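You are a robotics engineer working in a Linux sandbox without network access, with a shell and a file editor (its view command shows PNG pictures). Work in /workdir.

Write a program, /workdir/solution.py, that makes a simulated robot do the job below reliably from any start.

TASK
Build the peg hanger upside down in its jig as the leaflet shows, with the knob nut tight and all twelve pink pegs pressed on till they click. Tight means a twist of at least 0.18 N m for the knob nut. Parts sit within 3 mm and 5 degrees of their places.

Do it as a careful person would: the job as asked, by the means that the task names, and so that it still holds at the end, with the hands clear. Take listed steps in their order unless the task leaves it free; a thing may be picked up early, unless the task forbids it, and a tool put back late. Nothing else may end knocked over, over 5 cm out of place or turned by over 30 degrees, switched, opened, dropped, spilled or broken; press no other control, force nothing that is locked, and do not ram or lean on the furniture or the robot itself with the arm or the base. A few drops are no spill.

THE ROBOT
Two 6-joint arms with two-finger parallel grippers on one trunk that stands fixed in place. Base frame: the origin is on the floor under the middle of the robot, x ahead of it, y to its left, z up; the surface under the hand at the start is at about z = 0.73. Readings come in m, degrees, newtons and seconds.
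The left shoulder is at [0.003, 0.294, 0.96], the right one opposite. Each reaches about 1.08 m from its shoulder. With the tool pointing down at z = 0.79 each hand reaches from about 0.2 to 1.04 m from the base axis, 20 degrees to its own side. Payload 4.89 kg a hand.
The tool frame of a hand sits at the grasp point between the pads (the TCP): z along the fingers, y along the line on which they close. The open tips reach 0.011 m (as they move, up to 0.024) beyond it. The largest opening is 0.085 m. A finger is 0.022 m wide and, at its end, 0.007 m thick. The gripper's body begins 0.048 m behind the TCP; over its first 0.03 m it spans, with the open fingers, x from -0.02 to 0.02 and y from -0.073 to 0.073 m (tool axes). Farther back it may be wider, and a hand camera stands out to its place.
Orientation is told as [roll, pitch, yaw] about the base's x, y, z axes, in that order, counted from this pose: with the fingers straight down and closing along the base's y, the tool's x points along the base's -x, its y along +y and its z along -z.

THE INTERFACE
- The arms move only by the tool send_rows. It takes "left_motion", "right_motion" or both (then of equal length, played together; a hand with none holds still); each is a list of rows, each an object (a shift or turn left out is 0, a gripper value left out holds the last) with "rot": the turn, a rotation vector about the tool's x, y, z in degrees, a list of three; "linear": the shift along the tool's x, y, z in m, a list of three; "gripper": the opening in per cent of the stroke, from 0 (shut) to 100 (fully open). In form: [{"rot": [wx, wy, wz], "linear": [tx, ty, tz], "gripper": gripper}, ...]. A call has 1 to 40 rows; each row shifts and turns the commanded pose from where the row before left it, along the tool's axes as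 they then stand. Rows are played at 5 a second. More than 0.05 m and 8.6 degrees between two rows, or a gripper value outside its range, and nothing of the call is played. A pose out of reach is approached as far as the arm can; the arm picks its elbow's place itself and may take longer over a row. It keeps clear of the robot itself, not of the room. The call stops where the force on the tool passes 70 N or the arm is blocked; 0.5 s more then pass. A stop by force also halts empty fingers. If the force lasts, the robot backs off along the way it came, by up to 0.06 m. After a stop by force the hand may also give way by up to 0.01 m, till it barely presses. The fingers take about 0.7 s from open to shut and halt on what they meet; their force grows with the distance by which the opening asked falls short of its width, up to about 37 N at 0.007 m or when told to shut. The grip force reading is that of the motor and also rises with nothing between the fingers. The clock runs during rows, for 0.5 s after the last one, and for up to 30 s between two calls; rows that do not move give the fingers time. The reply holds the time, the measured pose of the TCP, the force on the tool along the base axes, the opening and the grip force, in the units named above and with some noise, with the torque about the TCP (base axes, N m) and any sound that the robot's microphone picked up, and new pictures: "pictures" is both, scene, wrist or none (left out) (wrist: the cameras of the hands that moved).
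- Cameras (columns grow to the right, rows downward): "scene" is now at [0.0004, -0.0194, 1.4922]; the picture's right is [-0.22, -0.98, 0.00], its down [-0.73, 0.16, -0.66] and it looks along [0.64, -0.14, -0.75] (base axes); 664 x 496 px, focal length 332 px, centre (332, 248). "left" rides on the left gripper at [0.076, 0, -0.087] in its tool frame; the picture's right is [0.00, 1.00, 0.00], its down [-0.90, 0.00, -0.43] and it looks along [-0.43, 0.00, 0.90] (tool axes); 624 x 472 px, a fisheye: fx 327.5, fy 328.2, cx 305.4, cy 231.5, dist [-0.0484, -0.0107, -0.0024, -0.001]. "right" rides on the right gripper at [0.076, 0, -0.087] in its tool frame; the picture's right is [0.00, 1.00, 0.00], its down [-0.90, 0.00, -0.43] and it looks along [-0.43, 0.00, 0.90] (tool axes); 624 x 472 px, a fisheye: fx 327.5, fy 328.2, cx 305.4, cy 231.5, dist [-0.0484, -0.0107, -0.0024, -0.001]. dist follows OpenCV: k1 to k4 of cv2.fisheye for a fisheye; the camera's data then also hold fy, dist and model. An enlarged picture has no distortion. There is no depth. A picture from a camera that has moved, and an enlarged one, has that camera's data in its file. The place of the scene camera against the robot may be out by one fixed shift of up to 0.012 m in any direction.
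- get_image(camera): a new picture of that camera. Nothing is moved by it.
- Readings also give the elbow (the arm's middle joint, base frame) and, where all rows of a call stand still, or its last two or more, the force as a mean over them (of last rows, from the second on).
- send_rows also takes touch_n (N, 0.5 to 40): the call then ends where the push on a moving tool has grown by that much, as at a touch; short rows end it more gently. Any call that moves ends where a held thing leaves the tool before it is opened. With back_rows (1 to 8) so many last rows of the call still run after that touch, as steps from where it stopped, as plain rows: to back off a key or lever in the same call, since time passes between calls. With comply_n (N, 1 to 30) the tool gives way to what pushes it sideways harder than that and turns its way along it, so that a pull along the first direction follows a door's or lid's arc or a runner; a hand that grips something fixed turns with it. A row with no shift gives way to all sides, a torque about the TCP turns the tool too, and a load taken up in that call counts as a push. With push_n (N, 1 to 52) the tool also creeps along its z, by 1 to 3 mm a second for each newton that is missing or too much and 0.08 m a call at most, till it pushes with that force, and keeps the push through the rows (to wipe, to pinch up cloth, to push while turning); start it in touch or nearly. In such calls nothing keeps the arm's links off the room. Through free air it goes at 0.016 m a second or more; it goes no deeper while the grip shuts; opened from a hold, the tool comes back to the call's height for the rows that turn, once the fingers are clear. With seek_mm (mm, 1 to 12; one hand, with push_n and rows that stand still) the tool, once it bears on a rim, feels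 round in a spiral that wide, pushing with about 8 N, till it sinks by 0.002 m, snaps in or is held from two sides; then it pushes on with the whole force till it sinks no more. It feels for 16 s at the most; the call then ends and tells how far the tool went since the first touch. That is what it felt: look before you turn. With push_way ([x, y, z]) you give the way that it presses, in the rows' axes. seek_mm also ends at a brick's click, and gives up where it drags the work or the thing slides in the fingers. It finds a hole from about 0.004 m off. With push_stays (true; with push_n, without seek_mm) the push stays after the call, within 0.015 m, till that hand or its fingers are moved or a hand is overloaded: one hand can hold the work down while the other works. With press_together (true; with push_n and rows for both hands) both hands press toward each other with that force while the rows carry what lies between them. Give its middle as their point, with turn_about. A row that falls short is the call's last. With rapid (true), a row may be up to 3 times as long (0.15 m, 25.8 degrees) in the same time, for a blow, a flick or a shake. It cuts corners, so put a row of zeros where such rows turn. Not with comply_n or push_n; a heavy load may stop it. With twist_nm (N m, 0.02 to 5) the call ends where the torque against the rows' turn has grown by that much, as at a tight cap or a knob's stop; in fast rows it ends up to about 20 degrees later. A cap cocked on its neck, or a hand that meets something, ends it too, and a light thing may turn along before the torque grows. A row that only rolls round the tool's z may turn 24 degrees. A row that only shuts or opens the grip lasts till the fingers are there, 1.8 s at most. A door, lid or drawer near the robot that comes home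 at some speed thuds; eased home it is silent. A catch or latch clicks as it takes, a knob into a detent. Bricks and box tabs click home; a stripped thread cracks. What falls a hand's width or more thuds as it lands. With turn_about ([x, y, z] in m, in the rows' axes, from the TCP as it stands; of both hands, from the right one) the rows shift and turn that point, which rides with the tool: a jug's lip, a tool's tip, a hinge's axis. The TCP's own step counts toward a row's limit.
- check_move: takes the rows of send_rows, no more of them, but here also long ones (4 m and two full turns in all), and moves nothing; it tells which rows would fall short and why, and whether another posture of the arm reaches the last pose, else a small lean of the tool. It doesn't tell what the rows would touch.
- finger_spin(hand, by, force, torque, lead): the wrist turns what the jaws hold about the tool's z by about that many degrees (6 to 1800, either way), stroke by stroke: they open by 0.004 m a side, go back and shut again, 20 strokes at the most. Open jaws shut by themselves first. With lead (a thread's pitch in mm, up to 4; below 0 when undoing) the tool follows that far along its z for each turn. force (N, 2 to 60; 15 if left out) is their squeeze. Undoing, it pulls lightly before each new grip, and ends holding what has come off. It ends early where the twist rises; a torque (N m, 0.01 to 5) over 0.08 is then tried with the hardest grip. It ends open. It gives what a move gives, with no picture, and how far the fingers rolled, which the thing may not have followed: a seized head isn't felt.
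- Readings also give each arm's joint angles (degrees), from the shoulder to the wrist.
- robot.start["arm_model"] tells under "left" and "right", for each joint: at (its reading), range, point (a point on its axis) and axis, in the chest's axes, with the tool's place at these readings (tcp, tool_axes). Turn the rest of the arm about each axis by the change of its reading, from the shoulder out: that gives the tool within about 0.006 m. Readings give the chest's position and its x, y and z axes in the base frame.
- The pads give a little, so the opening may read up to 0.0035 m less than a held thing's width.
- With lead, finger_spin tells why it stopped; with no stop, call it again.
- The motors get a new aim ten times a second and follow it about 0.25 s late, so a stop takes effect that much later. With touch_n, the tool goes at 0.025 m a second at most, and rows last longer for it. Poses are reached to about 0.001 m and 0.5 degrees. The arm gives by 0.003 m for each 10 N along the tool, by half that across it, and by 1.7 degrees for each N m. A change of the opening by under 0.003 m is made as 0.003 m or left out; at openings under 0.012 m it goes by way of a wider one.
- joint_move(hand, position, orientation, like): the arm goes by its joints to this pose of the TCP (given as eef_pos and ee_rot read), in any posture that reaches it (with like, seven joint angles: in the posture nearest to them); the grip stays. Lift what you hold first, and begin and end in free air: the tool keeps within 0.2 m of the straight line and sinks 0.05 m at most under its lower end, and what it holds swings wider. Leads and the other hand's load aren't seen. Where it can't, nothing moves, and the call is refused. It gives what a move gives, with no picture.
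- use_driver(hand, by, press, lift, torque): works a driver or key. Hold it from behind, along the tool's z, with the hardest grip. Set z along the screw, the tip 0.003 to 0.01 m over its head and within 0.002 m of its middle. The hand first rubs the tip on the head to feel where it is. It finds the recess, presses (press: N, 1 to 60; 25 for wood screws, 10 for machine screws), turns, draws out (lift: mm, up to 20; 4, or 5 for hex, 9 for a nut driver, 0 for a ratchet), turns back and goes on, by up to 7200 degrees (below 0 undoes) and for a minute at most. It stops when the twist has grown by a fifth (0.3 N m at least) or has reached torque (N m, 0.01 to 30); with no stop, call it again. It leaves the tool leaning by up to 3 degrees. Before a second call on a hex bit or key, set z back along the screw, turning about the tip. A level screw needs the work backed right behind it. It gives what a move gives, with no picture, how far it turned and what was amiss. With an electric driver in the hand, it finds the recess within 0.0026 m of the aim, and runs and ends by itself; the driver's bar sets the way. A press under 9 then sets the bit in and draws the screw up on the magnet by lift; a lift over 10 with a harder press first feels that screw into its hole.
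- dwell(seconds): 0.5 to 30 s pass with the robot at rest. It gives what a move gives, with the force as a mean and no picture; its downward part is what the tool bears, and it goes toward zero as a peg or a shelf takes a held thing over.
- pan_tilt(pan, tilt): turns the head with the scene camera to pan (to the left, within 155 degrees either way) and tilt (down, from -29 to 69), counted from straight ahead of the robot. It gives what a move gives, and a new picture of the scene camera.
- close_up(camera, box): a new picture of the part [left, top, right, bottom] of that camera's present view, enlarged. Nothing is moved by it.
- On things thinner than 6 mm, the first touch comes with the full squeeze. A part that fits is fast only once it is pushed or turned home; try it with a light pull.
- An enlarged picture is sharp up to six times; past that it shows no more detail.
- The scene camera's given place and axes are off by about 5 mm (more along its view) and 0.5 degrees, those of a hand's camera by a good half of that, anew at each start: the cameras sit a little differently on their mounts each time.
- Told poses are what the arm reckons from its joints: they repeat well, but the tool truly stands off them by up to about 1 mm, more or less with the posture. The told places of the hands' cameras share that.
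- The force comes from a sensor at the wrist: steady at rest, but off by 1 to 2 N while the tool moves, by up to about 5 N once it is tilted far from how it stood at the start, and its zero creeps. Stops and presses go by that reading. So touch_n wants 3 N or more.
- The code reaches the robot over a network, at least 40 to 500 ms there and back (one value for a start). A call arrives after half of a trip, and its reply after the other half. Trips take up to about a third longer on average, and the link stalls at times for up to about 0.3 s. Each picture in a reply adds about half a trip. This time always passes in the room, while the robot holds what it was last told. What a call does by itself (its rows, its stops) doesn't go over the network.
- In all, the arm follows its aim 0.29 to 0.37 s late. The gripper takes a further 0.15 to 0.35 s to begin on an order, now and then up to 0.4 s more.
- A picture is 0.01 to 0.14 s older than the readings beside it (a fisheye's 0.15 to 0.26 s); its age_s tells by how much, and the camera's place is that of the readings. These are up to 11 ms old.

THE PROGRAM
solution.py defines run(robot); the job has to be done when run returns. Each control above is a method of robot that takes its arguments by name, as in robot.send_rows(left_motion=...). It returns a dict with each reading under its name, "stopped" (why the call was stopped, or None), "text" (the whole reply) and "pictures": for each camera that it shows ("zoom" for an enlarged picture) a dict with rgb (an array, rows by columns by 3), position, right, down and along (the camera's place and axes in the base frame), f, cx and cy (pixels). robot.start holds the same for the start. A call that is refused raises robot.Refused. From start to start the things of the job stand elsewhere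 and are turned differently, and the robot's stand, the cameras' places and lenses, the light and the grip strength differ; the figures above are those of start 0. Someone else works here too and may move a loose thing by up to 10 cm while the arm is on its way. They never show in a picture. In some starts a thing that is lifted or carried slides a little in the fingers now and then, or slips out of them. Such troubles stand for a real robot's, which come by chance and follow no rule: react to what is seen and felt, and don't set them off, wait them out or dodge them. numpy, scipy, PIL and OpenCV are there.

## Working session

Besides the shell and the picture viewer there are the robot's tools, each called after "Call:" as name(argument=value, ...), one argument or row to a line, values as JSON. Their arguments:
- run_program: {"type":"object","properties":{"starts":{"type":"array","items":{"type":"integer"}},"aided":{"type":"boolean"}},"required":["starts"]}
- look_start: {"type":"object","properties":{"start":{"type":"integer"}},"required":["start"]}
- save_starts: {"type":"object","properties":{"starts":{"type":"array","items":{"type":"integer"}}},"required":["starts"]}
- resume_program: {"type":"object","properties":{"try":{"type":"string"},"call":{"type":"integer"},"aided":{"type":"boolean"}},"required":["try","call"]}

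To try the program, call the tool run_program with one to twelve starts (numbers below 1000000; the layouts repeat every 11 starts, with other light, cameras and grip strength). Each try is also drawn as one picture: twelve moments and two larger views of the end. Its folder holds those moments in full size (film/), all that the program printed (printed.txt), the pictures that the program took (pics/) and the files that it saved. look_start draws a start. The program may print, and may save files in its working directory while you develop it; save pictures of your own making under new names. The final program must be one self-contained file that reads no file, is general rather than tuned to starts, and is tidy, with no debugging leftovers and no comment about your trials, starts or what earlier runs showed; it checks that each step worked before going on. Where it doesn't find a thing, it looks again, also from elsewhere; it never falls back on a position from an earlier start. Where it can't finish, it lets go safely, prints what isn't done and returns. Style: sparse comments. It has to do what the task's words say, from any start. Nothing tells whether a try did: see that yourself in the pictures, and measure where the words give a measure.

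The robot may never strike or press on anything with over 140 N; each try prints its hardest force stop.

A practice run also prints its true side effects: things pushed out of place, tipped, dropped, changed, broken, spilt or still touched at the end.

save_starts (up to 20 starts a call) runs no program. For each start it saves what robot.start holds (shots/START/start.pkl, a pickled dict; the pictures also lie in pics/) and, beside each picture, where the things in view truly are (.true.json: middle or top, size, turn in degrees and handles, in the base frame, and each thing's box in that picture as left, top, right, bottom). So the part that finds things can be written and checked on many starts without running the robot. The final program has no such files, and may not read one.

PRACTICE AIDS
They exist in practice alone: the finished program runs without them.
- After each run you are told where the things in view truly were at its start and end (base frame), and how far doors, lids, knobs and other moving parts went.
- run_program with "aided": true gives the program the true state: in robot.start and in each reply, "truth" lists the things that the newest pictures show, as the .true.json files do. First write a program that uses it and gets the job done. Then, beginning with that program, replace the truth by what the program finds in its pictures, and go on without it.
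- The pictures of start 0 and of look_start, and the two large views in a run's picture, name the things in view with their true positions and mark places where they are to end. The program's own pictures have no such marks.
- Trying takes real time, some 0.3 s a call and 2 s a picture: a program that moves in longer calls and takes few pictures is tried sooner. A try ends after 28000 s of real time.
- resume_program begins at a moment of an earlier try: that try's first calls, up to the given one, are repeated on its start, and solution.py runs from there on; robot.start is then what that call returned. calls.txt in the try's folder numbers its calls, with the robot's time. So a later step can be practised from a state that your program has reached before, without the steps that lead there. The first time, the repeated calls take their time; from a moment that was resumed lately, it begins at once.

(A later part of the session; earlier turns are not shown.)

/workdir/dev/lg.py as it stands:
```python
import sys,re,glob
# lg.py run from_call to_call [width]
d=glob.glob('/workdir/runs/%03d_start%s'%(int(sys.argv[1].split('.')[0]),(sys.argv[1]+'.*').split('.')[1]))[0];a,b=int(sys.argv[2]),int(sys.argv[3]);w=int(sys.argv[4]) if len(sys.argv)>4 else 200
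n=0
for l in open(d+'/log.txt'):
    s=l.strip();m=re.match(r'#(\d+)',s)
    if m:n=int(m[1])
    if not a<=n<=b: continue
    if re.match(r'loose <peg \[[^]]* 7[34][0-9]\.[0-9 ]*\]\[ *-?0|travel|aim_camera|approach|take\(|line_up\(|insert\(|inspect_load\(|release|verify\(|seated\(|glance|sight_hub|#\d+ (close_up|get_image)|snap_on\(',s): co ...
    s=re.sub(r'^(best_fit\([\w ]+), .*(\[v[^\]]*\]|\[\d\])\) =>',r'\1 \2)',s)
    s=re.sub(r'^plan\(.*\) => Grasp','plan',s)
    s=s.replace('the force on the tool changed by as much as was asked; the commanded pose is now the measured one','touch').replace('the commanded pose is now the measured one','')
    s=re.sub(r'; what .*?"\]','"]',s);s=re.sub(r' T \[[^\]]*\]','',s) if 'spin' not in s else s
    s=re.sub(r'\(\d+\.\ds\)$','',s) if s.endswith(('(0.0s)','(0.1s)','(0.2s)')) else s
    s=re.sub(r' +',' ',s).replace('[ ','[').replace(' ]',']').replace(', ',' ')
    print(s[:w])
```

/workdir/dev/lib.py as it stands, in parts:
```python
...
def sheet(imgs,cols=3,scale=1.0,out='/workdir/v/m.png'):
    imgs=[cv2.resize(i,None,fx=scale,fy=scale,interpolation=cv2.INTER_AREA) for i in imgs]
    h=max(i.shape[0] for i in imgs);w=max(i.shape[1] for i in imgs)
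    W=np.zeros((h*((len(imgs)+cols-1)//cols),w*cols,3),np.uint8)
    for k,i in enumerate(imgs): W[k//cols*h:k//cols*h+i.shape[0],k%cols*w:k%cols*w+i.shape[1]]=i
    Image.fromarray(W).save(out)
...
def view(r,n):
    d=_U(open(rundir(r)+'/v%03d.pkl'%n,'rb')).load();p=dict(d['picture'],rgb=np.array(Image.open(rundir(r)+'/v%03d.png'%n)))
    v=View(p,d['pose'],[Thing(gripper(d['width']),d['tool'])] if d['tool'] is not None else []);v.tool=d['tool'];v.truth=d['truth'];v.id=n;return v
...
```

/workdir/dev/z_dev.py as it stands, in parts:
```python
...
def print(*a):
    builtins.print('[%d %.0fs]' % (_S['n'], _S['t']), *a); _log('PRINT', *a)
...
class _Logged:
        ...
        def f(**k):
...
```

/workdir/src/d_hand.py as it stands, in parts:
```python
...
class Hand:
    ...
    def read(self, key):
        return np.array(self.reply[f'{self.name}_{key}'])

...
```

Call:
run_program(
  starts=[4,6,5,8,9,10],
  aided=true,
)

```text
start 4: the program ran to its end; ended at 2659 s after 1084 calls; force stops 0; side effects: none; picture: runs/016_start4/film.png
truly, at the start (base frame, m): hanger arm middle [0.563, -0.023, 0.739], turned 0.0 degrees; hanger arm middle [0.463, 0.051, 0.739], turned 5.0 degrees; hanger arm middle [0.452, 0.184, 0.739], turned 1.0 degrees; hanger arm middle [0.727, 0.0, 0.739], turned 1.0 degrees; hanger arm middle [0.64, 0.064, 0.739], turned -5.0 degrees; hanger arm middle [0.609, 0.187, 0.739], turned 8.0 degrees; hub cover middle [0.452, -0.374, 0.738], turned -84.0 degrees; knob nut middle [0.441, -0.516, 0.738], turned -58.0 degrees; hanger peg middle [0.55, -0.393, 0.771], turned -90.0 degrees; hanger peg middle [0.55, -0.439, 0.771], turned -90.0 degrees; hanger peg middle [0.55, -0.485, 0.771], turned -90.0 degrees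; hanger peg middle [0.55, -0.531, 0.771], turned -90.0 degrees; hanger peg middle [0.62, -0.393, 0.771], turned -90.0 degrees; hanger peg middle [0.62, -0.439, 0.771], turned -90.0 degrees; hanger peg middle [0.62, -0.485, 0.771], turned -90.0 degrees; hanger peg middle [0.62, -0.531, 0.771], turned -90.0 degrees
truly, at the end (base frame, m): hanger arm middle [0.497, -0.147, 0.819], turned 151.0 degrees; hanger arm middle [0.643, -0.233, 0.819], turned -29.0 degrees; hanger arm middle [0.571, -0.105, 0.819], turned 91.0 degrees; hanger arm middle [0.569, -0.275, 0.819], turned -89.0 degrees; hanger arm middle [0.496, -0.232, 0.819], turned -149.0 degrees; hanger arm middle [0.644, -0.148, 0.819], turned 31.0 degrees; hub cover middle [0.57, -0.19, 0.83], turned -72.0 degrees; knob nut middle [0.57, -0.19, 0.847], turned -166.0 degrees; hanger peg middle [0.55, -0.393, 0.771], turned -90.0 degrees; hanger peg middle [0.55, -0.439, 0.771], turned -90.0 degrees; hanger peg middle [0.55, -0.485, 0.771], turned -90.0 degrees; hanger peg middle [0.55, -0.531, 0.771], turned -90.0 degrees; hanger peg middle [0.62, -0.393, 0.771], turned -90.0 degrees; hanger peg middle [0.62, -0.439, 0.771], turned -90.0 degrees; hanger peg middle [0.62, -0.485, 0.771], turned -90.0 degrees; hanger peg middle [0.62, -0.531, 0.771], turned -90.0 degrees
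[131 384s] Trying again: the left hand has no clear way.
[137 399s] Trying again: the left hand has no clear way.
[411 1156s] Trying again: the knob nut did not come tight.
[747 1905s] Trying again: the knob nut did not come tight.
[1083 2654s] Not finished: the knob nut did not come tight. Left to do: fit 1 x knob nut, fit 12 x peg, tighten the knob nut.
[1084 2659s] end, cpu 134

start 6: the program ran to its end; ended at 2306 s after 1060 calls; force stops 0; side effects: none; picture: runs/016_start6/film.png
truly, at the start (base frame, m): hanger arm middle [0.385, -0.01, 0.739], turned -4.0 degrees; hanger arm middle [0.379, 0.076, 0.739], turned 15.0 degrees; hanger arm middle [0.426, 0.226, 0.739], turned 10.0 degrees; hanger arm middle [0.686, 0.026, 0.739], turned -7.0 degrees; hanger arm middle [0.551, 0.096, 0.739], turned -10.0 degrees; hanger arm middle [0.685, 0.15, 0.739], turned -7.0 degrees; hub cover middle [0.37, -0.344, 0.738], turned -88.0 degrees; knob nut middle [0.377, -0.457, 0.738], turned -114.0 degrees; hanger peg middle [0.5, -0.343, 0.771], turned -90.0 degrees; hanger peg middle [0.5, -0.389, 0.771], turned -90.0 degrees; hanger peg middle [0.5, -0.435, 0.771], turned -90.0 degrees; hanger peg middle [0.5, -0.481, 0.771], turned -90.0 degrees; hanger peg middle [0.57, -0.343, 0.771], turned -90.0 degrees; hanger peg middle [0.57, -0.389, 0.771], turned -90.0 degrees; hanger peg middle [0.57, -0.435, 0.771], turned -90.0 degrees; hanger peg middle [0.57, -0.481, 0.771], turned -90.0 degrees
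truly, at the end (base frame, m): hanger arm middle [0.446, -0.097, 0.819], turned 149.0 degrees; hanger arm middle [0.594, -0.097, 0.819], turned 29.0 degrees; hanger arm middle [0.52, -0.055, 0.819], turned 89.0 degrees; hanger arm middle [0.52, -0.224, 0.819], turned -91.0 degrees; hanger arm middle [0.592, -0.182, 0.819], turned -32.0 degrees; hanger arm middle [0.447, -0.182, 0.819], turned -151.0 degrees; hub cover middle [0.521, -0.141, 0.83], turned -126.0 degrees; knob nut middle [0.52, -0.14, 0.847], turned 156.0 degrees; hanger peg middle [0.5, -0.343, 0.771], turned -90.0 degrees; hanger peg middle [0.5, -0.389, 0.771], turned -90.0 degrees; hanger peg middle [0.5, -0.435, 0.771], turned -90.0 degrees; hanger peg middle [0.5, -0.481, 0.771], turned -90.0 degrees; hanger peg middle [0.57, -0.343, 0.771], turned -90.0 degrees; hanger peg middle [0.57, -0.389, 0.771], turned -90.0 degrees; hanger peg middle [0.57, -0.435, 0.771], turned -90.0 degrees; hanger peg middle [0.57, -0.481, 0.771], turned -90.0 degrees
[387 991s] Trying again: the knob nut did not come tight.
[723 1644s] Trying again: the knob nut did not come tight.
[1059 2301s] Not finished: the knob nut did not come tight. Left to do: fit 1 x knob nut, fit 12 x peg, tighten the knob nut.
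[1060 2306s] end, cpu 97

start 5: the program ran to its end; ended at 2135 s after 1063 calls; force stops 0; side effects: none; picture: runs/016_start5/film.png
truly, at the start (base frame, m): hanger arm middle [0.398, 0.006, 0.739], turned 14.0 degrees; hanger arm middle [0.422, 0.081, 0.739], turned -5.0 degrees; hanger arm middle [0.403, 0.166, 0.739], turned -31.0 degrees; hanger arm middle [0.659, 0.045, 0.739], turned 24.0 degrees; hanger arm middle [0.685, 0.133, 0.739], turned -1.0 degrees; hanger arm middle [0.569, 0.202, 0.739], turned -8.0 degrees; hub cover middle [0.386, -0.36, 0.738], turned -97.0 degrees; knob nut middle [0.396, -0.451, 0.738], turned -82.0 degrees; hanger peg middle [0.5, -0.343, 0.771], turned -90.0 degrees; hanger peg middle [0.5, -0.389, 0.771], turned -90.0 degrees; hanger peg middle [0.5, -0.435, 0.771], turned -90.0 degrees; hanger peg middle [0.5, -0.481, 0.771], turned -90.0 degrees; hanger peg middle [0.57, -0.343, 0.771], turned -90.0 degrees; hanger peg middle [0.57, -0.389, 0.771], turned -90.0 degrees; hanger peg middle [0.57, -0.435, 0.771], turned -90.0 degrees; hanger peg middle [0.57, -0.481, 0.771], turned -90.0 degrees
truly, at the end (base frame, m): hanger arm middle [0.521, -0.055, 0.819], turned 91.0 degrees; hanger arm middle [0.593, -0.183, 0.819], turned -29.0 degrees; hanger arm middle [0.594, -0.098, 0.819], turned 31.0 degrees; hanger arm middle [0.519, -0.225, 0.819], turned -89.0 degrees; hanger arm middle [0.446, -0.182, 0.819], turned -149.0 degrees; hanger arm middle [0.447, -0.097, 0.819], turned 151.0 degrees; hub cover middle [0.52, -0.14, 0.83], turned -87.0 degrees; knob nut middle [0.52, -0.14, 0.847], turned 174.0 degrees; hanger peg middle [0.5, -0.343, 0.771], turned -90.0 degrees; hanger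 peg middle [0.5, -0.389, 0.771], turned -90.0 degrees; hanger peg middle [0.5, -0.435, 0.771], turned -90.0 degrees; hanger peg middle [0.5, -0.481, 0.771], turned -90.0 degrees; hanger peg middle [0.57, -0.343, 0.771], turned -90.0 degrees; hanger peg middle [0.57, -0.389, 0.771], turned -90.0 degrees; hanger peg middle [0.57, -0.435, 0.771], turned -90.0 degrees; hanger peg middle [0.57, -0.481, 0.771], turned -90.0 degrees
[390 932s] Trying again: the knob nut did not come tight.
[726 1530s] Trying again: the knob nut did not come tight.
[1062 2130s] Not finished: the knob nut did not come tight. Left to do: fit 1 x knob nut, fit 12 x peg, tighten the knob nut.
[1063 2134s] end, cpu 110

start 8: the program ran to its end; ended at 1041 s after 227 calls; force stops 0; side effects: none; picture: runs/016_start8/film.png
truly, at the start (base frame, m): hanger arm middle [0.381, 0.047, 0.739], turned 11.0 degrees; hanger arm middle [0.386, 0.141, 0.739], turned 6.0 degrees; hanger arm middle [0.466, 0.231, 0.739], turned -2.0 degrees; hanger arm middle [0.653, 0.064, 0.739], turned 19.0 degrees; hanger arm middle [0.599, 0.144, 0.739], turned 12.0 degrees; hanger arm middle [0.631, 0.197, 0.739], turned 2.0 degrees; hub cover middle [0.392, -0.357, 0.738], turned -86.0 degrees; knob nut middle [0.386, -0.491, 0.738], turned -87.0 degrees; hanger peg middle [0.5, -0.343, 0.771], turned -90.0 degrees; hanger peg middle [0.5, -0.389, 0.771], turned -90.0 degrees; hanger peg middle [0.5, -0.435, 0.771], turned -90.0 degrees; hanger peg middle [0.5, -0.481, 0.771], turned -90.0 degrees; hanger peg middle [0.57, -0.343, 0.771], turned -90.0 degrees; hanger peg middle [0.57, -0.389, 0.771], turned -90.0 degrees; hanger peg middle [0.57, -0.435, 0.771], turned -90.0 degrees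; hanger peg middle [0.57, -0.481, 0.771], turned -90.0 degrees
truly, at the end (base frame, m): hanger arm middle [0.52, -0.055, 0.819], turned 90.0 degrees; hanger arm middle [0.386, 0.141, 0.739], turned 6.0 degrees; hanger arm middle [0.594, -0.097, 0.819], turned 30.0 degrees; hanger arm middle [0.52, -0.225, 0.819], turned -90.0 degrees; hanger arm middle [0.594, -0.182, 0.819], turned -30.0 degrees; hanger arm middle [0.446, -0.182, 0.819], turned -150.0 degrees; hub cover middle [0.392, -0.357, 0.738], turned -86.0 degrees; knob nut middle [0.386, -0.491, 0.738], turned -87.0 degrees; hanger peg middle [0.5, -0.343, 0.771], turned -90.0 degrees; hanger peg middle [0.5, -0.389, 0.771], turned -90.0 degrees; hanger peg middle [0.5, -0.435, 0.771], turned -90.0 degrees; hanger peg middle [0.5, -0.481, 0.771], turned -90.0 degrees; hanger peg middle [0.57, -0.343, 0.771], turned -90.0 degrees; hanger peg middle [0.57, -0.389, 0.771], turned -90.0 degrees; hanger peg middle [0.57, -0.435, 0.771], turned -90.0 degrees; hanger peg middle [0.57, -0.481, 0.771], turned -90.0 degrees
[43 144s] Trying again: the arm is not where it was.
[116 292s] Trying again: no way was found to take the arm.
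[122 333s] Trying again: no way was found to take the arm.
[129 379s] Trying again: no way was found to take the arm.
[135 416s] Trying again: no way was found to take the arm.
[142 464s] Trying again: no way was found to take the arm.
[148 502s] Trying again: no way was found to take the arm.
[155 547s] Trying again: no way was found to take the arm.
[161 584s] Trying again: no way was found to take the arm.
[168 631s] Trying again: no way was found to take the arm.
[174 669s] Trying again: no way was found to take the arm.
[181 715s] Trying again: no way was found to take the arm.
[187 752s] Trying again: no way was found to take the arm.
[194 799s] Trying again: no way was found to take the arm.
[200 837s] Trying again: no way was found to take the arm.
[207 883s] Trying again: no way was found to take the arm.
[213 920s] Trying again: no way was found to take the arm.
[220 967s] Trying again: no way was found to take the arm.
[226 1005s] Trying again: no way was found to take the arm.
[226 1005s] Not finished: too many tries with the arm failed. Left to do: fit 1 x arm, fit 1 x cover, fit 1 x knob nut, fit 12 x peg, tighten the knob nut.
[227 1040s] end, cpu 1486

start 9: the program ran to its end; ended at 2439 s after 1064 calls; force stops 0; side effects: none; picture: runs/016_start9/film.png
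truly, at the start (base frame, m): hanger arm middle [0.411, 0.06, 0.739], turned -9.0 degrees; hanger arm middle [0.404, 0.135, 0.739], turned 21.0 degrees; hanger arm middle [0.537, 0.234, 0.739], turned 6.0 degrees; hanger arm middle [0.581, 0.065, 0.739], turned 5.0 degrees; hanger arm middle [0.611, 0.117, 0.739], turned 7.0 degrees; hanger arm middle [0.641, 0.169, 0.739], turned -5.0 degrees; hub cover middle [0.412, -0.319, 0.738], turned -92.0 degrees; knob nut middle [0.43, -0.425, 0.738], turned -67.0 degrees; hanger peg middle [0.5, -0.343, 0.771], turned -90.0 degrees; hanger peg middle [0.5, -0.389, 0.771], turned -90.0 degrees; hanger peg middle [0.5, -0.435, 0.771], turned -90.0 degrees; hanger peg middle [0.5, -0.481, 0.771], turned -90.0 degrees; hanger peg middle [0.57, -0.343, 0.771], turned -90.0 degrees; hanger peg middle [0.57, -0.389, 0.771], turned -90.0 degrees; hanger peg middle [0.57, -0.435, 0.771], turned -90.0 degrees; hanger peg middle [0.57, -0.481, 0.771], turned -90.0 degrees
truly, at the end (base frame, m): hanger arm middle [0.593, -0.183, 0.819], turned -29.0 degrees; hanger arm middle [0.594, -0.098, 0.819], turned 31.0 degrees; hanger arm middle [0.447, -0.097, 0.819], turned 151.0 degrees; hanger arm middle [0.521, -0.055, 0.819], turned 91.0 degrees; hanger arm middle [0.519, -0.225, 0.819], turned -89.0 degrees; hanger arm middle [0.446, -0.182, 0.819], turned -149.0 degrees; hub cover middle [0.52, -0.14, 0.83], turned -105.0 degrees; knob nut middle [0.52, -0.14, 0.847], turned 165.0 degrees; hanger peg middle [0.5, -0.343, 0.771], turned -90.0 degrees; hanger peg middle [0.5, -0.389, 0.771], turned -90.0 degrees; hanger peg middle [0.5, -0.435, 0.771], turned -90.0 degrees; hanger peg middle [0.5, -0.481, 0.771], turned -90.0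 degrees; hanger peg middle [0.57, -0.343, 0.771], turned -90.0 degrees; hanger peg middle [0.57, -0.389, 0.771], turned -90.0 degrees; hanger peg middle [0.57, -0.435, 0.771], turned -90.0 degrees; hanger peg middle [0.57, -0.481, 0.771], turned -90.0 degrees
[391 1045s] Trying again: the knob nut did not come tight.
[727 1739s] Trying again: the knob nut did not come tight.
[1063 2434s] Not finished: the knob nut did not come tight. Left to do: fit 1 x knob nut, fit 12 x peg, tighten the knob nut.
[1064 2439s] end, cpu 85

start 10: the program ran to its end; ended at 2425 s after 1060 calls; force stops 0; side effects: none; picture: runs/016_start10/film.png
truly, at the start (base frame, m): hanger arm middle [0.417, 0.035, 0.739], turned -11.0 degrees; hanger arm middle [0.401, 0.113, 0.739], turned 20.0 degrees; hanger arm middle [0.419, 0.213, 0.739], turned -3.0 degrees; hanger arm middle [0.663, 0.038, 0.739], turned -21.0 degrees; hanger arm middle [0.632, 0.13, 0.739], turned 22.0 degrees; hanger arm middle [0.587, 0.218, 0.739], turned 29.0 degrees; hub cover middle [0.384, -0.388, 0.738], turned -79.0 degrees; knob nut middle [0.442, -0.495, 0.738], turned -62.0 degrees; hanger peg middle [0.5, -0.343, 0.771], turned -90.0 degrees; hanger peg middle [0.5, -0.389, 0.771], turned -90.0 degrees; hanger peg middle [0.5, -0.435, 0.771], turned -90.0 degrees; hanger peg middle [0.5, -0.481, 0.771], turned -90.0 degrees; hanger peg middle [0.57, -0.343, 0.771], turned -90.0 degrees; hanger peg middle [0.57, -0.389, 0.771], turned -90.0 degrees; hanger peg middle [0.57, -0.435, 0.771], turned -90.0 degrees; hanger peg middle [0.57, -0.481, 0.771], turned -90.0 degrees
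truly, at the end (base frame, m): hanger arm middle [0.521, -0.055, 0.819], turned 91.0 degrees; hanger arm middle [0.593, -0.183, 0.819], turned -29.0 degrees; hanger arm middle [0.594, -0.098, 0.819], turned 31.0 degrees; hanger arm middle [0.519, -0.225, 0.819], turned -89.0 degrees; hanger arm middle [0.446, -0.182, 0.819], turned -149.0 degrees; hanger arm middle [0.447, -0.097, 0.819], turned 151.0 degrees; hub cover middle [0.52, -0.14, 0.83], turned -65.0 degrees; knob nut middle [0.52, -0.14, 0.847], turned -165.0 degrees; hanger peg middle [0.5, -0.343, 0.771], turned -90.0 degrees; hanger peg middle [0.5, -0.389, 0.771], turned -90.0 degrees; hanger peg middle [0.5, -0.435, 0.771], turned -90.0 degrees; hanger peg middle [0.5, -0.481, 0.771], turned -90.0 degrees; hanger peg middle [0.57, -0.343, 0.771], turned -90.0 degrees; hanger peg middle [0.57, -0.389, 0.771], turned -90.0 degrees; hanger peg middle [0.57, -0.435, 0.771], turned -90.0 degrees; hanger peg middle [0.57, -0.481, 0.771], turned -90.0 degrees
[387 1026s] Trying again: the knob nut did not come tight.
[723 1723s] Trying again: the knob nut did not come tight.
[1059 2419s] Not finished: the knob nut did not come tight. Left to do: fit 1 x knob nut, fit 12 x peg, tighten the knob nut.
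[1060 2424s] end, cpu 138
```

```bash
cd /workdir && n=$(grep -n "^ *tighten(" runs/016_start9/log.txt | head -1| cut -d: -f1); sed -n "$n,+44p" runs/016_start9/log.txt | grep -v "travel\|close_up\|aim_cam" | sed 's/  */ /g' | cut -c1-210; grep -B1 "w 0.0[45]" runs/016_start9/log.txt | grep "w 0.033" | sed 's/.* T /T/' | tr -s ' ' | tr '\n' ' ' | cut -c1-900
```

```text
tighten(<knob nut [ 519.7 -141.1 845.9][ 0. 0. 30.]>)
 let_go(right)
 #164 r 9 t 429.9 [0.5199, -0.1402, 0.9058] [0.0, 0.2, 0.0] F [0.22, 0.29, -0.45] T [-0.01, -0.01, 0.0] w 0.0504 0.1 
 #165 r 4 t 431.7 [0.5199, -0.1404, 0.8732] [0.0, 0.2, 0.0] F [0.4, 0.4, 0.4] T [-0.06, 0.07, 0.01] w 0.0504 0.0 
 #166 r finger_spin {'hand': 'right', 'by': 1440, 'lead': 1.25, 'torque': 0.24} t 500.6 [0.5197, -0.1401, 0.8709] [0.8, -0.1, -129.2] F [0.74, -0.71, -0.59] T [0.11, 0.07, 0.01] w 0.0504 0.2 ['fingers rolled: 1
 #167 r 16 t 504.9 [0.519, -0.1399, 0.8694] [0.0, -0.1, 0.0] F [0.6, -0.3, -0.3] T [0.05, 0.1, 0.01] w 0.0504 0.2 
 #168 r finger_spin {'hand': 'right', 'by': 1440, 'lead': 1.25, 'torque': 0.24} t 574.2 [0.52, -0.1402, 0.8679] [0.1, 0.0, -129.6] F [0.18, -0.23, -0.29] T [0.04, 0.04, 0.0] w 0.0488 0.0 ['fingers rolled: 1030.
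 #169 r 16 t 578.5 [0.52, -0.1401, 0.8661] [-0.1, 0.2, -0.3] F [0.2, -0.1, 0.1] T [0.01, 0.04, 0.01] w 0.0488 0.0 
 #170 r finger_spin {'hand': 'right', 'by': 1440, 'lead': 1.25, 'torque': 0.24} t 595.3 [0.52, -0.1403, 0.866] [-0.2, 0.1, -125.4] F [0.2, 0.67, -0.48] T [-0.07, 0.02, 0.01] w 0.0497 0.1 STOP ['fingers rolled: 
 nip_up(right, [ 520. -140.1 865.3][180. 0. 180.])
 #171 r 18 t 600.0 [0.5202, -0.1402, 0.8663] [-0.1, 0.2, 0.1] F [0.31, -0.37, -0.26] T [0.04, 0.04, 0.0] w 0.0497 0.1 
 #172 r 1 t 602.4 [0.5202, -0.1402, 0.8664] [-0.1, 0.2, 0.1] F [0.27, -0.13, -0.2] T [0.04, 0.03, 0.0] w 0.0331 39.8 
 #173 r 4 t 604.3 [0.5202, -0.1403, 0.8663] [0.2, 0.0, -1.8] F [0.61, -1.14, 2.52] T [0.09, 0.11, 0.19] w 0.0329 40.2 
 #174 r 4 t 606.1 [0.5203, -0.1403, 0.8663] [0.1, 0.0, -3.9] F [0.91, -0.55, 2.13] T [0.03, 0.11, 0.13] w 0.0329 39.5 
 #175 r 4 t 607.9 [0.5198, -0.1403, 0.8663] [0.1, -0.1, -6.0] F [1.01, -0.61, 2.58] T [0.03, 0.03, 0.23] w 0.0324 38.8 
 #176 r 4 t 609.9 [0.5197, -0.1402, 0.8663] [0.1, -0.1, -7.6] F [0.75, -0.37, 2.74] T [0.02, 0.1, 0.25] w 0.0324 39.0 
 #177 r 4 t 611.7 [0.5197, -0.1402, 0.8662] [0.1, -0.2, -9.7] F [0.45, -0.56, 3.18] T [0.05, 0.0, 0.3] w 0.0324 39.0 
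 #178 r 4 t 613.5 [0.5197, -0.1402, 0.8662] [0.1, -0.2, -11.7] F [0.66, -1.19, 3.02] T [0.13, 0.06, 0.31] w 0.0324 37.9 
 #179 r 4 t 615.3 [0.5197, -0.1402, 0.8662] [0.1, -0.2, -13.8] F [0.52, -0.82, 2.52] T [0.1, 0.02, 0.3] w 0.0324 38.6 
 #180 r 4 t 617.1 [0.5197, -0.1402, 0.8662] [0.1, -0.2, -15.9] F [0.42, -0.47, 1.99] T [0.08, 0.04, 0.32] w 0.0324 38.5 
 #181 r 4 t 618.9 [0.5198, -0.1402, 0.8662] [0.1, 0.1, -17.9] F [0.17, -0.94, 2.08] T [0.08, -0.04, 0.33] w 0.0324 38.7 
 #182 r 4 t 620.7 [0.5198, -0.1402, 0.8662] [0.1, 0.1, -19.9] F [-0.18, -0.76, 1.97] T [0.0, -0.03, 0.33] w 0.0324 38.6 
 #183 r 4 t 622.5 [0.5198, -0.1402, 0.8662] [0.1, 0.1, -21.9] F [0.29, -0.58, 2.15] T [0.0, 0.02, 0.36] w 0.0324 38.9 
 #184 r 4 t 624.3 [0.5199, -0.1401, 0.8662] [-0.1, 0.0, -23.9] F [0.52, -0.73, 2.71] T [0.04, 0.11, 0.42] w 0.0324 38.5 
 #185 r 4 t 626.2 [0.5199, -0.1401, 0.8662] [-0.1, 0.0, -25.9] F [-0.26, -0.72, 2.91] T [0.06, 0.0, 0.39] w 0.0324 38.9 
 #186 r 4 t 628.0 [0.5199, -0.1401, 0.8662] [-0.1, 0.0, -27.8] F [0.13, -0.39, 2.9] T [0.01, 0.05, 0.41] w 0.0324 38.2 
 #187 r 4 t 629.8 [0.5199, -0.1401, 0.8661] [-0.1, 0.0, -29.9] F [0.09, -0.81, 2.27] T [0.06, 0.04, 0.44] w 0.0324 38.5 
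 #188 r 4 t 631.5 [0.5199, -0.1401, 0.8661] [-0.1, 0.0, -31.8] F [-0.09, -0.71, 2.58] T [0.02, 0.02, 0.45] w 0.0324 38.4 
 #189 r 4 t 633.4 [0.5199, -0.1401, 0.8661] [-0.1, 0.0, -33.9] F [0.43, -0.95, 2.39] T [0.12, 0.09, 0.44] w 0.0324 38.5 
 #190 r 4 t 635.2 [0.5198, -0.1401, 0.8661] [-0.1, 0.0, -35.9] F [0.07, -0.17, 2.19] T [-0.03, 0.04, 0.46] w 0.0324 38.1 
 #191 r 4 t 637.0 [0.5198, -0.1401, 0.8661] [-0.1, 0.0, -37.8] F [0.11, -0.38, 2.59] T [0.01, 0.03, 0.45] w 0.0324 38.7 
 #192 r 4 t 638.8 [0.5198, -0.1401, 0.8661] [-0.1, -0.1, -40.0] F [0.04, -0.78, 2.87] T [0.06, 0.01, 0.49] w 0.0324 38.4 
 #193 r 4 t 640.6 [0.5198, -0.14, 0.8661] [-0.1, -0.1, -41.7] F [0.28, -1.22, 2.0] T [0.12, 0.07, 0.47] w 0.0324 38.2 
 #194 r 4 t 642.4 [0.5198, -0.14, 0.8661] [-0.1, -0.1, -44.0] F [0.34, -1.09, 2.07] T [0.14, 0.09, 0.48] w 0.0324 38.8 
 #195 r 4 t 644.2 [0.5198, -0.14, 0.8661] [-0.1, -0.1, -45.7] F [0.6, -0.85, 2.2] T [0.09, 0.1, 0.52] w 0.0324 38.8 
 #196 r 4 t 646.0 [0.5197, -0.14, 0.8661] [0.0, -0.1, -48.0] F [0.72, -0.37, 2.43] T [0.01, 0.08, 0.56] w 0.0324 38.9 
 #197 r 4 t 647.8 [0.5199, -0.1401, 0.866] [-0.1, -0.1, -49.7] F [-1.99, -0.28, 3.74] T [0.01, 0.12, 0.55] w 0.0329 39.0 
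 #198 r 4 t 649.6 [0.5199, -0.1401, 0.866] [0.0, 0.2, -51.9] F [0.95, -0.74, 2.64] T [-0.09, 0.16, 0.55] w 0.0329 38.8 
 #199 r 4 t 651.4 [0.5199, -0.1401, 0.866] [0.0, 0.2, -53.8] F [0.69, -0.73, 3.11] T [-0.01, 0.07, 0.59] w 0.0329 38.5 
 #200 r 4 t 653.2 [0.5199, -0.1401, 0.866] [0.0, 0.2, -56.0] F [0.88, -0.62, 2.96] T [-0.03, 0.08, 0.56] w 0.0329 38.8 
 #201 r 4 t 655.0 [0.5199, -0.1401, 0.866] [0.0, 0.2, -57.7] F [0.53, -0.87, 2.74] T [0.01, 0.02, 0.57] w 0.0329 39.4 
 #202 r 4 t 656.8 [0.5198, -0.14, 0.866] [0.1, 0.1, -59.8] F [0.4, -0.78, 2.16] T [0.02, 0.02, 0.57] w 0.0329 39.0 
 #203 r 4 t 658.7 [0.52, -0.1402, 0.866] [-0.1, 0.2, -61.9] F [-1.67, -1.83, 3.46] T [0.08, 0.13, 0.56] w 0.0329 39.5 
T[0.03, 0.02, 0.31] w 0.0331 41.2  T[-0.09, 0.13, 0.53] w 0.0331 39.4  T[-0.06, 0.06, 0.36] w 0.0331 41.1  T[0.04, 0.06, 0.56] w 0.0331 41.0  T[0.07, 0.02, 0.34] w 0.0331 40.8  T[0.06, -0.07, 0.45] w 0.0331 40.5  T[0.07, -0.15, 0.53] w 0.0331 41.1  T[0.16, 0.03, 0.59] w 0.0331 40.6  T[-0.01, -0.06, 0.61] w 0.0331 40.8  T[0.17, 0.0, 0.59] w 0.0331 40.7  T[0.11, 0.06, 0.6] w 0.0331 41.4  T[0.13, 0.03, 0.61] w 0.0331 40.6  
```

```bash
cd /workdir && python3 dev/lg.py 16.8 41 56 170 | grep -v "best_fit(arm \[v.. v" ; python3 dev/lg.py 16.8 116 122 170 | grep loose
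```

```text
find_lying([v37 v39 v41] arm)
loose <cover [392.8 -357.9 732.][0.5 0.1 52.7]>
loose <knob nut [334.1 139.1 732.1][3.2 7.3 -65.9]>
loose <arm [597.8 144.1 730.5][-0.2 -0.1 12.]>
loose <arm [379.9 46.7 730.1][-0.5 -0.2 11.5]>
loose <arm [385.3 141.6 730.2][0. -0.2 6.6]>
loose <arm [465.3 231.2 730.3][0.1 0.2 -2.]>
loose <arm [652.2 64. 730.2][0.3 0.2 18.7]>
loose <arm [630.6 197.2 730.5][0.1 0.1 1.3]>
take_stock()
loose <cover [392.8 -357.9 732.][0.5 0.1 52.7]>
loose <knob nut [334.1 139.1 732.1][3.2 7.3 -65.9]>
loose <arm [597.8 144.1 730.5][-0.2 -0.1 12.]>
loose <arm [379.9 46.7 730.1][-0.5 -0.2 11.5]>
loose <arm [385.3 141.6 730.2][0. -0.2 6.6]>
loose <arm [465.3 231.2 730.3][0.1 0.2 -2.]>
loose <arm [652.2 64. 730.2][0.3 0.2 18.7]>
loose <arm [630.6 197.2 730.5][0.1 0.1 1.3]>
fill([6])
fit_part([6])
choose([6])
plan(left <arm [379.9 46.7 730.1][-0.5 -0.2 11.5]> tool [379.8 47. 755.7][-0.5 0. 11.5] lean 0 open 0.034 aside [0. 0. 22.] -> seat [519.9 -225. 810.][0. 0. -89.8]) (0.4s
choose => Grasp(left <arm [379.9 46.7 730.1][-0.5 -0.2 11.5]> tool [379.8 47. 755.7][-0.5 0. 11.5] lean 0 open 0.034 aside [0. 0. 22.] -> seat [519.9 -225. 810.][0. 0. -8
#42 l 21 t 144.1 [0.3803 0.0461 0.818] [-0.6 0.0 11.7] F [0.15 -0.1 -0.14] w 0.0339 0.1
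best_fit(arm [v43]) [0.1973 [377.1 35.5 730.1][0.5 0.1 -177.]] 
! approach Setback('the arm is not where it was')
! fit_part Setback('the arm is not where it was')
PRINT Trying again: the arm is not where it was.
recover(arm)
let_go(left)
survey([380.5 46.7 730.])
#44 l 21 t 149.3 [0.4616 0.0054 0.9748] [-8.4 2.5 -91.7] F [-0.15 -0.4 0.17] w 0.0339 0.1
#46 l 8 t 151.8 [0.3242 0.0515 0.9783] [2.6 -0.9 -89.6] F [-0.26 0.38 0.05] w 0.0339 0.0
#48 l 8 t 154.3 [0.3363 -0.0846 0.9595] [7.0 16.6 -87.8] F [0.41 -0.32 -1.0] w 0.0339 0.1
find_lying([v45 v47 v49] arm)
loose <cover [392.8 -357.9 732.][0.5 0.1 52.7]>
loose <knob nut [334.1 139.1 732.1][3.2 7.3 -65.9]>
loose <arm [597.8 144.1 730.5][-0.2 -0.1 12.]>
loose <arm [385.3 141.6 730.2][0. -0.2 6.6]>
loose <arm [465.3 231.2 730.3][0.1 0.2 -2.]>
loose <arm [652.2 64. 730.2][0.3 0.2 18.7]>
loose <arm [630.6 197.2 730.5][0.1 0.1 1.3]>
loose <arm [433. 39.6 731.][-0. 0.3 10.5]>
fit_part([6])
choose([6])
plan(left <arm [652.2 64. 730.2][0.3 0.2 18.7]> tool [652.3 63.9 755.7][0.3 0. 18.7] lean 0 open 0.034 aside [0. 0. 22.] -> seat [519.9 -225. 810.][0. 0. -89.8]) (0.3s)
choose => Grasp(left <arm [652.2 64. 730.2][0.3 0.2 18.7]> tool [652.3 63.9 755.7][0.3 0. 18.7] lean 0 open 0.034 aside [0. 0. 22.] -> seat [519.9 -225. 810.][0. 0. -89.8
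#50 l 23 t 165.8 [0.652 0.0631 0.8175] [0.3 0.3 18.6] F [0.28 -0.06 -0.14] w 0.0339 0.1
best_fit(arm [v51]) [0.9268 [653. 63.9 730.][0.2 0.3 18.7]] 
plan(left <arm [653. 63.9 730.][0.2 0.3 18.7]> tool [653.1 63.9 755.4][0.2 0. 18.7] lean 0 open 0.034 aside [0. 0. 22.] -> seat [519.9 -225. 810.][0. 0. -89.8]) 
seize(Grasp(left <arm [653. 63.9 730.][0.2 0.3 18.7]> tool [653.1 63.9 755.4][0.2 0. 18.7] lean 0 open 0.034 aside [0. 0. 22.] -> seat [519.9 -225. 810.][0. 0. -89.8]))
#52 l 1 t 167.1 [0.6531 0.0628 0.8072] [0.3 0.3 18.6] F [-0.2 0.5 0.1] w 0.0339 0.1
#53 l 7 {'touch_n': 6} t 170.0 [0.6527 0.0633 0.7552] [0.1 -0.1 18.6] F [0.1 -0.2 0.6] w 0.0339 0.0
#54 l 1 t 171.5 [0.6526 0.0633 0.7552] [0.1 -0.1 18.6] F [0.22 0.04 0.53] w 0.016 37.6
#55 l 3 t 172.7 [0.6526 0.0632 0.7776] [0.1 -0.1 18.6] F [-0.1 0.8 -0.9] w 0.016 37.2
#56 l 20 t 177.5 [0.5197 -0.2249 0.862] [0.1 -0.5 -89.9] F [0.07 0.1 -0.31] w 0.016 36.6
loose <cover [392.8 -357.9 732.][0.5 0.1 52.7]>
loose <knob nut [334.1 139.1 732.1][3.2 7.3 -65.9]>
loose <arm [385.3 141.6 730.2][0. -0.2 6.6]>
```

```bash
cd /workdir && python3 dev/lg.py 16.8 20 24 150 | grep -v "best_fit(peg" | head -40; cat > /tmp/a.py <<'E'
exec(open('/workdir/dev/lib.py').read())
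ns=[int(f[-7:-4]) for f in sorted(glob.glob('runs/016_start8/v0[12]*.png'))];print(ns)
sheet([view('16.8',n).rgb for n in (18,20,22) if n in ns] or [view('16.8',n).rgb for n in (17,19,21)],3)
E
python3 /tmp/a.py; for r in runs/015* runs/016*; do echo $r $(grep "best_fit(knob" $r/log.txt | head -14 | sed 's/.*=> \[\([0-9.]*\),.*/\1/' | cut -c1-4| tr '\n' ' '); done
```

```text
#20 r 7 t 37.9 [0.6137 -0.3103 0.9592] [10.2 10.5 92.7] F [-0.04 0.49 0.54] w 0.0851 0.0
find_standing([v17 v19 v21] [540.5 -409.9 730.])
find_lying([v17 v19 v21] arm)
best_fit(arm [v17 v19 v21]) [0.2366 [885.4 -201.5 741.9][113.9 4.9 52.]] (7.6s)
best_fit(arm [v17 v19 v21]) [0.1919 [893.1 -199.2 730.3][0. 0.1 -123.4]] (1.6s)
find_lying([v17 v19 v21] cover)
best_fit(cover [v17 v19 v21]) [0.9118 [392.9 -358. 735.9][-179.2 -0.4 80.1]] (0.6s)
best_fit(cover [v17 v19 v21]) [0.9103 [392.8 -357.9 732.][0.5 -0.2 77.3]] (0.3s)
best_fit(cover [v17 v19 v21]) [0.109 [274.1 -152.1 735.5][-7.6 -6.1 140.1]] (0.4s)
best_fit(cover [v17 v19 v21]) [0.1153 [275.2 -152.6 729.8][-0. -0. 140.3]] 
best_fit(cover [v17 v19 v21]) [0 [234. 7.1 730.][0. 0. 112.]] (0.3s)
best_fit(cover [v17 v19 v21]) [0 [234. 7.1 730.][0. 0. 112.]] 
best_fit(cover [v17 v19 v21]) [0.2013 [188.3 -504.7 735.3][-0.1 19.4 179.]] (1.6s)
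best_fit(cover [v17 v19 v21]) [0.1655 [201.3 -509. 729.8][-0. 0.2 179.7]] (0.9s)
best_fit(cover [v17 v19 v21]) [0.2668 [204.7 -424. 770.][-177.3 34.5 -174.8]] (1.8s)
best_fit(cover [v17 v19 v21]) [0.2001 [202.6 -429.8 730.3][-0. 0.1 -175.7]] (1.0s)
best_fit(cover [v17 v19 v21]) [0.9114 [392.9 -358. 735.9][-179.1 0.1 51.2]] (0.6s)
best_fit(cover [v17 v19 v21]) [0.9103 [392.8 -357.9 732.][0.5 0.1 52.7]] (0.3s)
best_fit(cover [v17 v19 v21]) [0.1848 [890.7 -299.4 728.][-7.8 -13.4 -150.8]] (1.8s)
best_fit(cover [v17 v19 v21]) [0.1301 [867.4 -326.8 730.9][0. -0. -143.4]] (1.0s)
best_fit(cover [v17 v19 v21]) [0.1583 [863.4 -279.4 742.1][7.5 10.1 60.]] (1.8s)
best_fit(cover [v17 v19 v21]) [0.1278 [873.7 -249.1 730.1][-0.2 0.1 59.]] (1.0s)
best_fit(cover [v17 v19 v21]) [0 [254.9 -86.3 732.8][-0.6 -7.4 145.3]] (0.4s)
best_fit(cover [v17 v19 v21]) [0 [255.4 -86.6 730.][-0. -0. 139.8]] 
best_fit(cover [v17 v19 v21]) [0.3427 [701.4 -52.5 755.6][178.9 -9.1 93.4]] (0.4s)
best_fit(cover [v17 v19 v21]) [0.2312 [730.8 -63.6 730.1][-0. -0.1 94.3]] 
best_fit(cover [v17 v19 v21]) [0 [198.6 188.8 730.][0. 0. 118.6]] (0.3s)
best_fit(cover [v17 v19 v21]) [0 [198.6 188.8 730.][0. 0. 118.6]] 
find_lying([v17 v19 v21] knob nut)
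best_fit(knob nut [v17 v19 v21]) [0.864 [385.5 -491.7 729.7][-6. 3.9 -28.2]] (4.4s)
best_fit(knob nut [v17 v19 v21]) [0.8371 [386.7 -491. 729.8][0.2 0.1 91.8]] (0.9s)
best_fit(knob nut [v17 v19 v21]) [0 [698.6 83.3 730.][0. 0. -148.6]] (2.5s)
best_fit(knob nut [v17 v19 v21]) [0 [698.6 83.3 730.][0. 0. -148.6]] (0.6s)
best_fit(knob nut [v17 v19 v21]) [0.1903 [876.5 -348.5 731.2][11.6 -4.8 59.9]] (4.3s)
best_fit(knob nut [v17 v19 v21]) [0.1786 [877.9 -338.2 730.2][0. -0.1 -45.3]] (1.0s)
best_fit(knob nut [v17 v19 v21]) [0.6248 [371.3 -87.9 829.9][-70.3 84.5 -28.2]] (3.6s)
best_fit(knob nut [v17 v19 v21]) [0.6158 [373.9 -66.7 810.][-0. 0. -134.1]] (0.9s)
best_fit(knob nut [v17 v19 v21]) [0 [694.7 79.9 730.][0. 0. -151.3]] (2.6s)
best_fit(knob nut [v17 v19 v21]) [0 [694.7 79.9 730.][0. 0. -151.3]] (0.6s)
best_fit(knob nut [v17 v19 v21]) [0.8613 [334.1 139.1 732.1][3.2 7.3 -65.9]] (2.7s)
[11, 13, 15, 17, 19, 21, 24, 29]
runs/015_start1 0.88 0.87 0.79 0.72 0.89 0.87 0.87 0.91 0.90
runs/015_start2 0.87 0.86 0.71 0.55 0.43 0.38 0.59 0.58 0.48 0.33 0.78 0.74 0.21 0.15
runs/015_start3 0.90 0.90 0.49 0.46 0.59 0.48 0.54 0.46 0.41 0.29 0.69 0.68 0.90 0.91
runs/015_start4 0.89 0.89 0.35 0.19 0.39 0.10 0.64 0.65 0.40 0.32 0.42 0.35 0.74 0.68
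runs/015_start6 0.87 0.87 0.44 0.42 0.69 0.65 0.65 0.66 0.66 0.46
runs/015_start7 0.87 0.85 0 0 0.90 0.86 0.89 0.91 0.90
runs/016_start10 0.87 0.87 0.78 0.85 0.42 0.28 0.32 0.25 0.80 0.59 0.61 0.59 0.82 0.88
runs/016_start4 0.90 0.90 0.32 0.24 0.39 0.18 0.66 0.66 0.43 0.31 0.41 0.35 0.80 0.73
runs/016_start5 0.86 0.86 0.32 0.11 0.81 0.66 0.32 0.29 0.29 0.18 0.89 0.90 0.87 0.90
runs/016_start6 0.87 0.87 0.69 0.68 0.19 0 0.90 0.89 0.90 0.89
runs/016_start8 0.86 0.83 0 0 0.19 0.17 0.62 0.61 0 0 0.86 0.79 0.34 0.25
runs/016_start9 0.87 0.87 0.39 0.29 0.38 0.33 0.89 0.89 0.90 0.89 0.89 0.90
```

View /workdir/v/m.png

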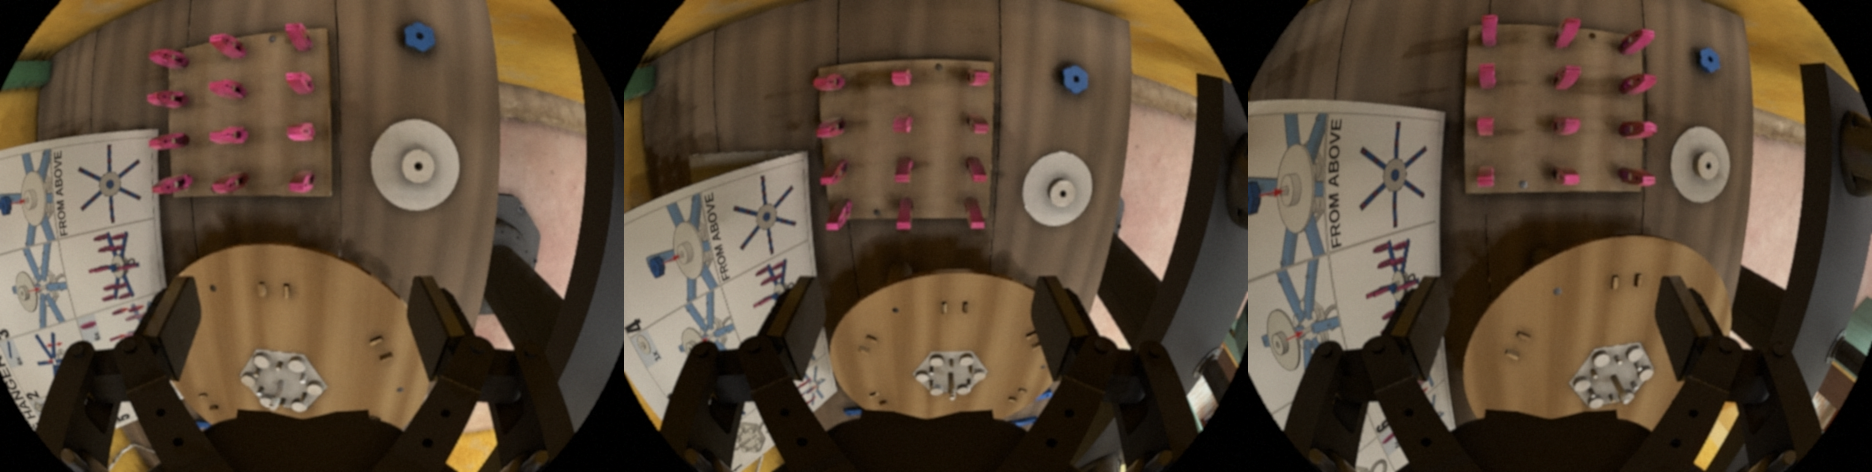

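```bash
cd /workdir && grep -n "drag(" runs/016_start*/log.txt | cut -c1-60; python3 dev/lg.py 16.4 106 140 190 | grep -v "loose\|^choose\|^fit_part\|best_fit(.*v1.. v1" | head -60
```

```text
runs/016_start4/log.txt:466:    drag(Grasp(left <arm [562.3 
best_fit(arm [v106]) [0.9384 [569.5 -104.8 809.6][0. 0.4 90.1]] 
examine => [569.5 -104.8 809.6][0. 0.4 90.1] 
off [-0.1 -0.1 0.][0. 0.4 0.1] TRUE err [-0.5 0.2 -0.4] tilt 0/0.4
plan(left <arm [562.3 -22. 730.5][-0. 0. 0.3]> tool [522.3 -16.2 766.8][0. 0. 105.2] lean 0 open 0 aside [-2.1 50. 9.] -> spot [560.2 28. 730.5][-0. 0. 0.3]) (0.6s)
#107 l 9 t 321.6 [0.5197 0.0334 0.8164] [0.0 -0.3 105.0] F [0.12 0.16 -0.06] w 0.0 32.7
best_fit(arm [v108]) [0.9399 [562.3 -22.4 729.4][-0. -0. 0.2]] 
plan(left <arm [562.3 -22.4 729.4][-0. -0. 0.2]> tool [522.2 -16.5 765.7][0. 0. 105.2] lean 0 open 0 aside [-2.1 50. 9.] -> spot [560.1 27.6 729.4][-0. -0. 0.2]) (0.6s)
drag(Grasp(left <arm [562.3 -22.4 729.4][-0. -0. 0.2]> tool [522.2 -16.5 765.7][0. 0. 105.2] lean 0 open 0 aside [-2.1 50. 9.] -> spot [560.1 27.6 729.4][-0. -0. 0.2]))
#109 l 1 t 324.4 [0.5205 0.0332 0.8046] [-0.1 0.2 105.4] F [-0.2 0.2 0.3] w 0.0 32.7
#110 l 19 {'touch_n': 4} t 329.6 [0.523 -0.0171 0.7658] [-0.1 0.2 105.3] F [0.2 0.4 1.1] w 0.0 33.0 STOP ["stopped in row 19 (left hand): the force on the tool changed by as much as was aske
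#111 l 14 {'push_n': 8 'push_way': [-0.0 0.0 1.0]} t 333.6 [0.5216 0.0312 0.7659] [-0.2 0.4 105.3] F [-0.2 -1.8 6.8] w 0.0 31.2
#112 l 9 t 336.5 [0.5199 0.0341 0.8113] [0.1 -0.5 105.3] F [-0.4 0.3 0.1] w 0.0 32.8
study(<arm [560.1 27.6 729.4][-0. -0. 0.2]>)
#113 l 8 t 339.3 [0.606 0.1143 0.8384] [20.5 7.0 110.0] F [-1.46 -0.38 -0.15] w 0.0 32.6
#115 l 8 t 342.9 [0.5368 0.1521 0.8145] [7.3 28.5 111.7] F [-1.73 1.02 -0.85] w 0.0 32.5
#117 l 8 t 346.6 [0.48 0.1077 0.8272] [-19.1 17.7 103.5] F [-0.82 1.94 -0.19] w 0.0 32.9
study => 0.9086 (2.6s)
plan(left <arm [560.9 25.9 728.9][-0.2 0.1 0.1]> tool [560.9 26. 754.6][-0.2 0. 0.1] lean 0 open 0.034 aside [0. 0. 22.] -> seat [495.8 -147.3 809.6][0. 0. 150.]) 
#119 l 20 t 355.8 [0.5605 0.0253 0.8167] [-0.1 0.0 0.0] F [-0.24 0.15 0.36] w 0.0341 0.0
best_fit(arm [v120]) [0.9351 [561.2 26. 729.4][-0.2 0.1 0.1]] 
plan(left <arm [561.2 26. 729.4][-0.2 0.1 0.1]> tool [561.2 26.1 755.][-0.2 -0. 0.1] lean 0 open 0.034 aside [0. 0. 22.] -> seat [495.8 -147.3 809.6][0. 0. 150.]) 
seize(Grasp(left <arm [561.2 26. 729.4][-0.2 0.1 0.1]> tool [561.2 26.1 755.][-0.2 -0. 0.1] lean 0 open 0.034 aside [0. 0. 22.] -> seat [495.8 -147.3 809.6][0. 0. 150.]))
#121 l 1 t 358.1 [0.5618 0.0249 0.8074] [-0.1 0.0 0.1] F [0.0 0.5 0.2] w 0.0341 0.1
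#122 l 8 {'touch_n': 6} t 361.6 [0.5616 0.0259 0.7556] [-0.1 0.0 0.1] F [-0.2 0.4 0.1] w 0.0341 0.0
#123 l 1 t 363.5 [0.5616 0.0259 0.7556] [-0.1 0.0 0.1] F [-0.3 0.47 0.42] w 0.0161 41.1
#124 l 3 t 365.3 [0.5615 0.026 0.7774] [-0.1 0.0 0.1] F [-0.7 0.1 -0.3] w 0.0161 40.7
#125 l 32 t 372.9 [0.4956 -0.1476 0.8639] [0.0 -0.1 150.2] F [-0.25 0.13 0.2] w 0.0161 40.4
best_fit(arm [v126]) [0.9079 [495. -146.9 837.1][0.1 -0.1 150.1]] (0.4s)
load <arm [-0.3 -0. 26.7][-179.9 0. -179.9]> moved [0.4 -0. -0.5][0.1 -0.2 -0.1] TRUE err [-1. 0.1 -0.9] tilt 0/0.2
line_up => [496. -147.5 836.2][-179.9 -0. -29.9] (0.6s)
#127 l 2 t 375.8 [0.4965 -0.1479 0.8561] [0.0 -0.1 150.2] F [-0.3 0.1 0.3] w 0.0161 40.6
#128 l 12 {'touch_n': 5} t 379.5 [0.4964 -0.148 0.8355] [-0.1 -0.1 150.2] F [-0.2 0.5 1.3] w 0.0161 40.3 STOP ["stopped in row 12 (left hand): the force on the tool changed by as much as was
#129 l 1 t 381.5 [0.4964 -0.148 0.8355] [0.0 -0.1 150.2] F [-0.33 0.28 0.77] w 0.0255 0.1
#130 l 5 t 383.7 [0.4963 -0.148 0.8861] [0.0 -0.1 150.2] F [-0.51 0.37 0.45] w 0.0255 0.0
examine(left <arm [495.8 -147.3 809.6][0. 0. 150.]>)
best_fit(arm [v131]) [0.9402 [496. -147.5 809.5][0.1 0.1 150.1]] 
examine => [496. -147.5 809.5][0.1 0.1 150.1] 
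off [-0.2 0. -0.][0.1 0.1 0.1] TRUE err [-1.1 0.6 -0.5] tilt 0/0.1
audit([6])
! travel Setback('the left hand has no clear way')
! audit Setback('the left hand has no clear way')
PRINT Trying again: the left hand has no clear way.
recover(arm)
let_go(left)
survey([496. -147.5 729.6])
#132 l 21 t 390.2 [0.5615 -0.165 0.9747] [-4.5 -0.6 -91.2] F [-0.26 0.14 0.39] w 0.0255 0.2
#134 l 8 t 393.8 [0.418 -0.178 0.9729] [6.6 0.7 -88.8] F [0.26 0.83 0.46] w 0.0255 0.0
#136 l 17 t 399.2 [0.5538 -0.2328 0.9692] [9.1 3.6 1.7] F [0.04 0.13 0.93] w 0.0255 0.1
audit([6])
! travel Setback('the left hand has no clear way')
! audit Setback('the left hand has no clear way')
PRINT Trying again: the left hand has no clear way.
recover(arm)
let_go(left)
survey([553.5 -232.3 729.6])
park(left)
#138 l 22 t 406.3 [0.4185 0.3999 1.1282] [0.2 -0.1 0.2] F [-0.24 0.93 0.55] w 0.0255 0.1
#139 r 21 t 411.7 [0.493 -0.1146 0.9558] [-8.9 14.0 87.6] F [-0.09 -0.54 -0.62] w 0.0853 0.0
```

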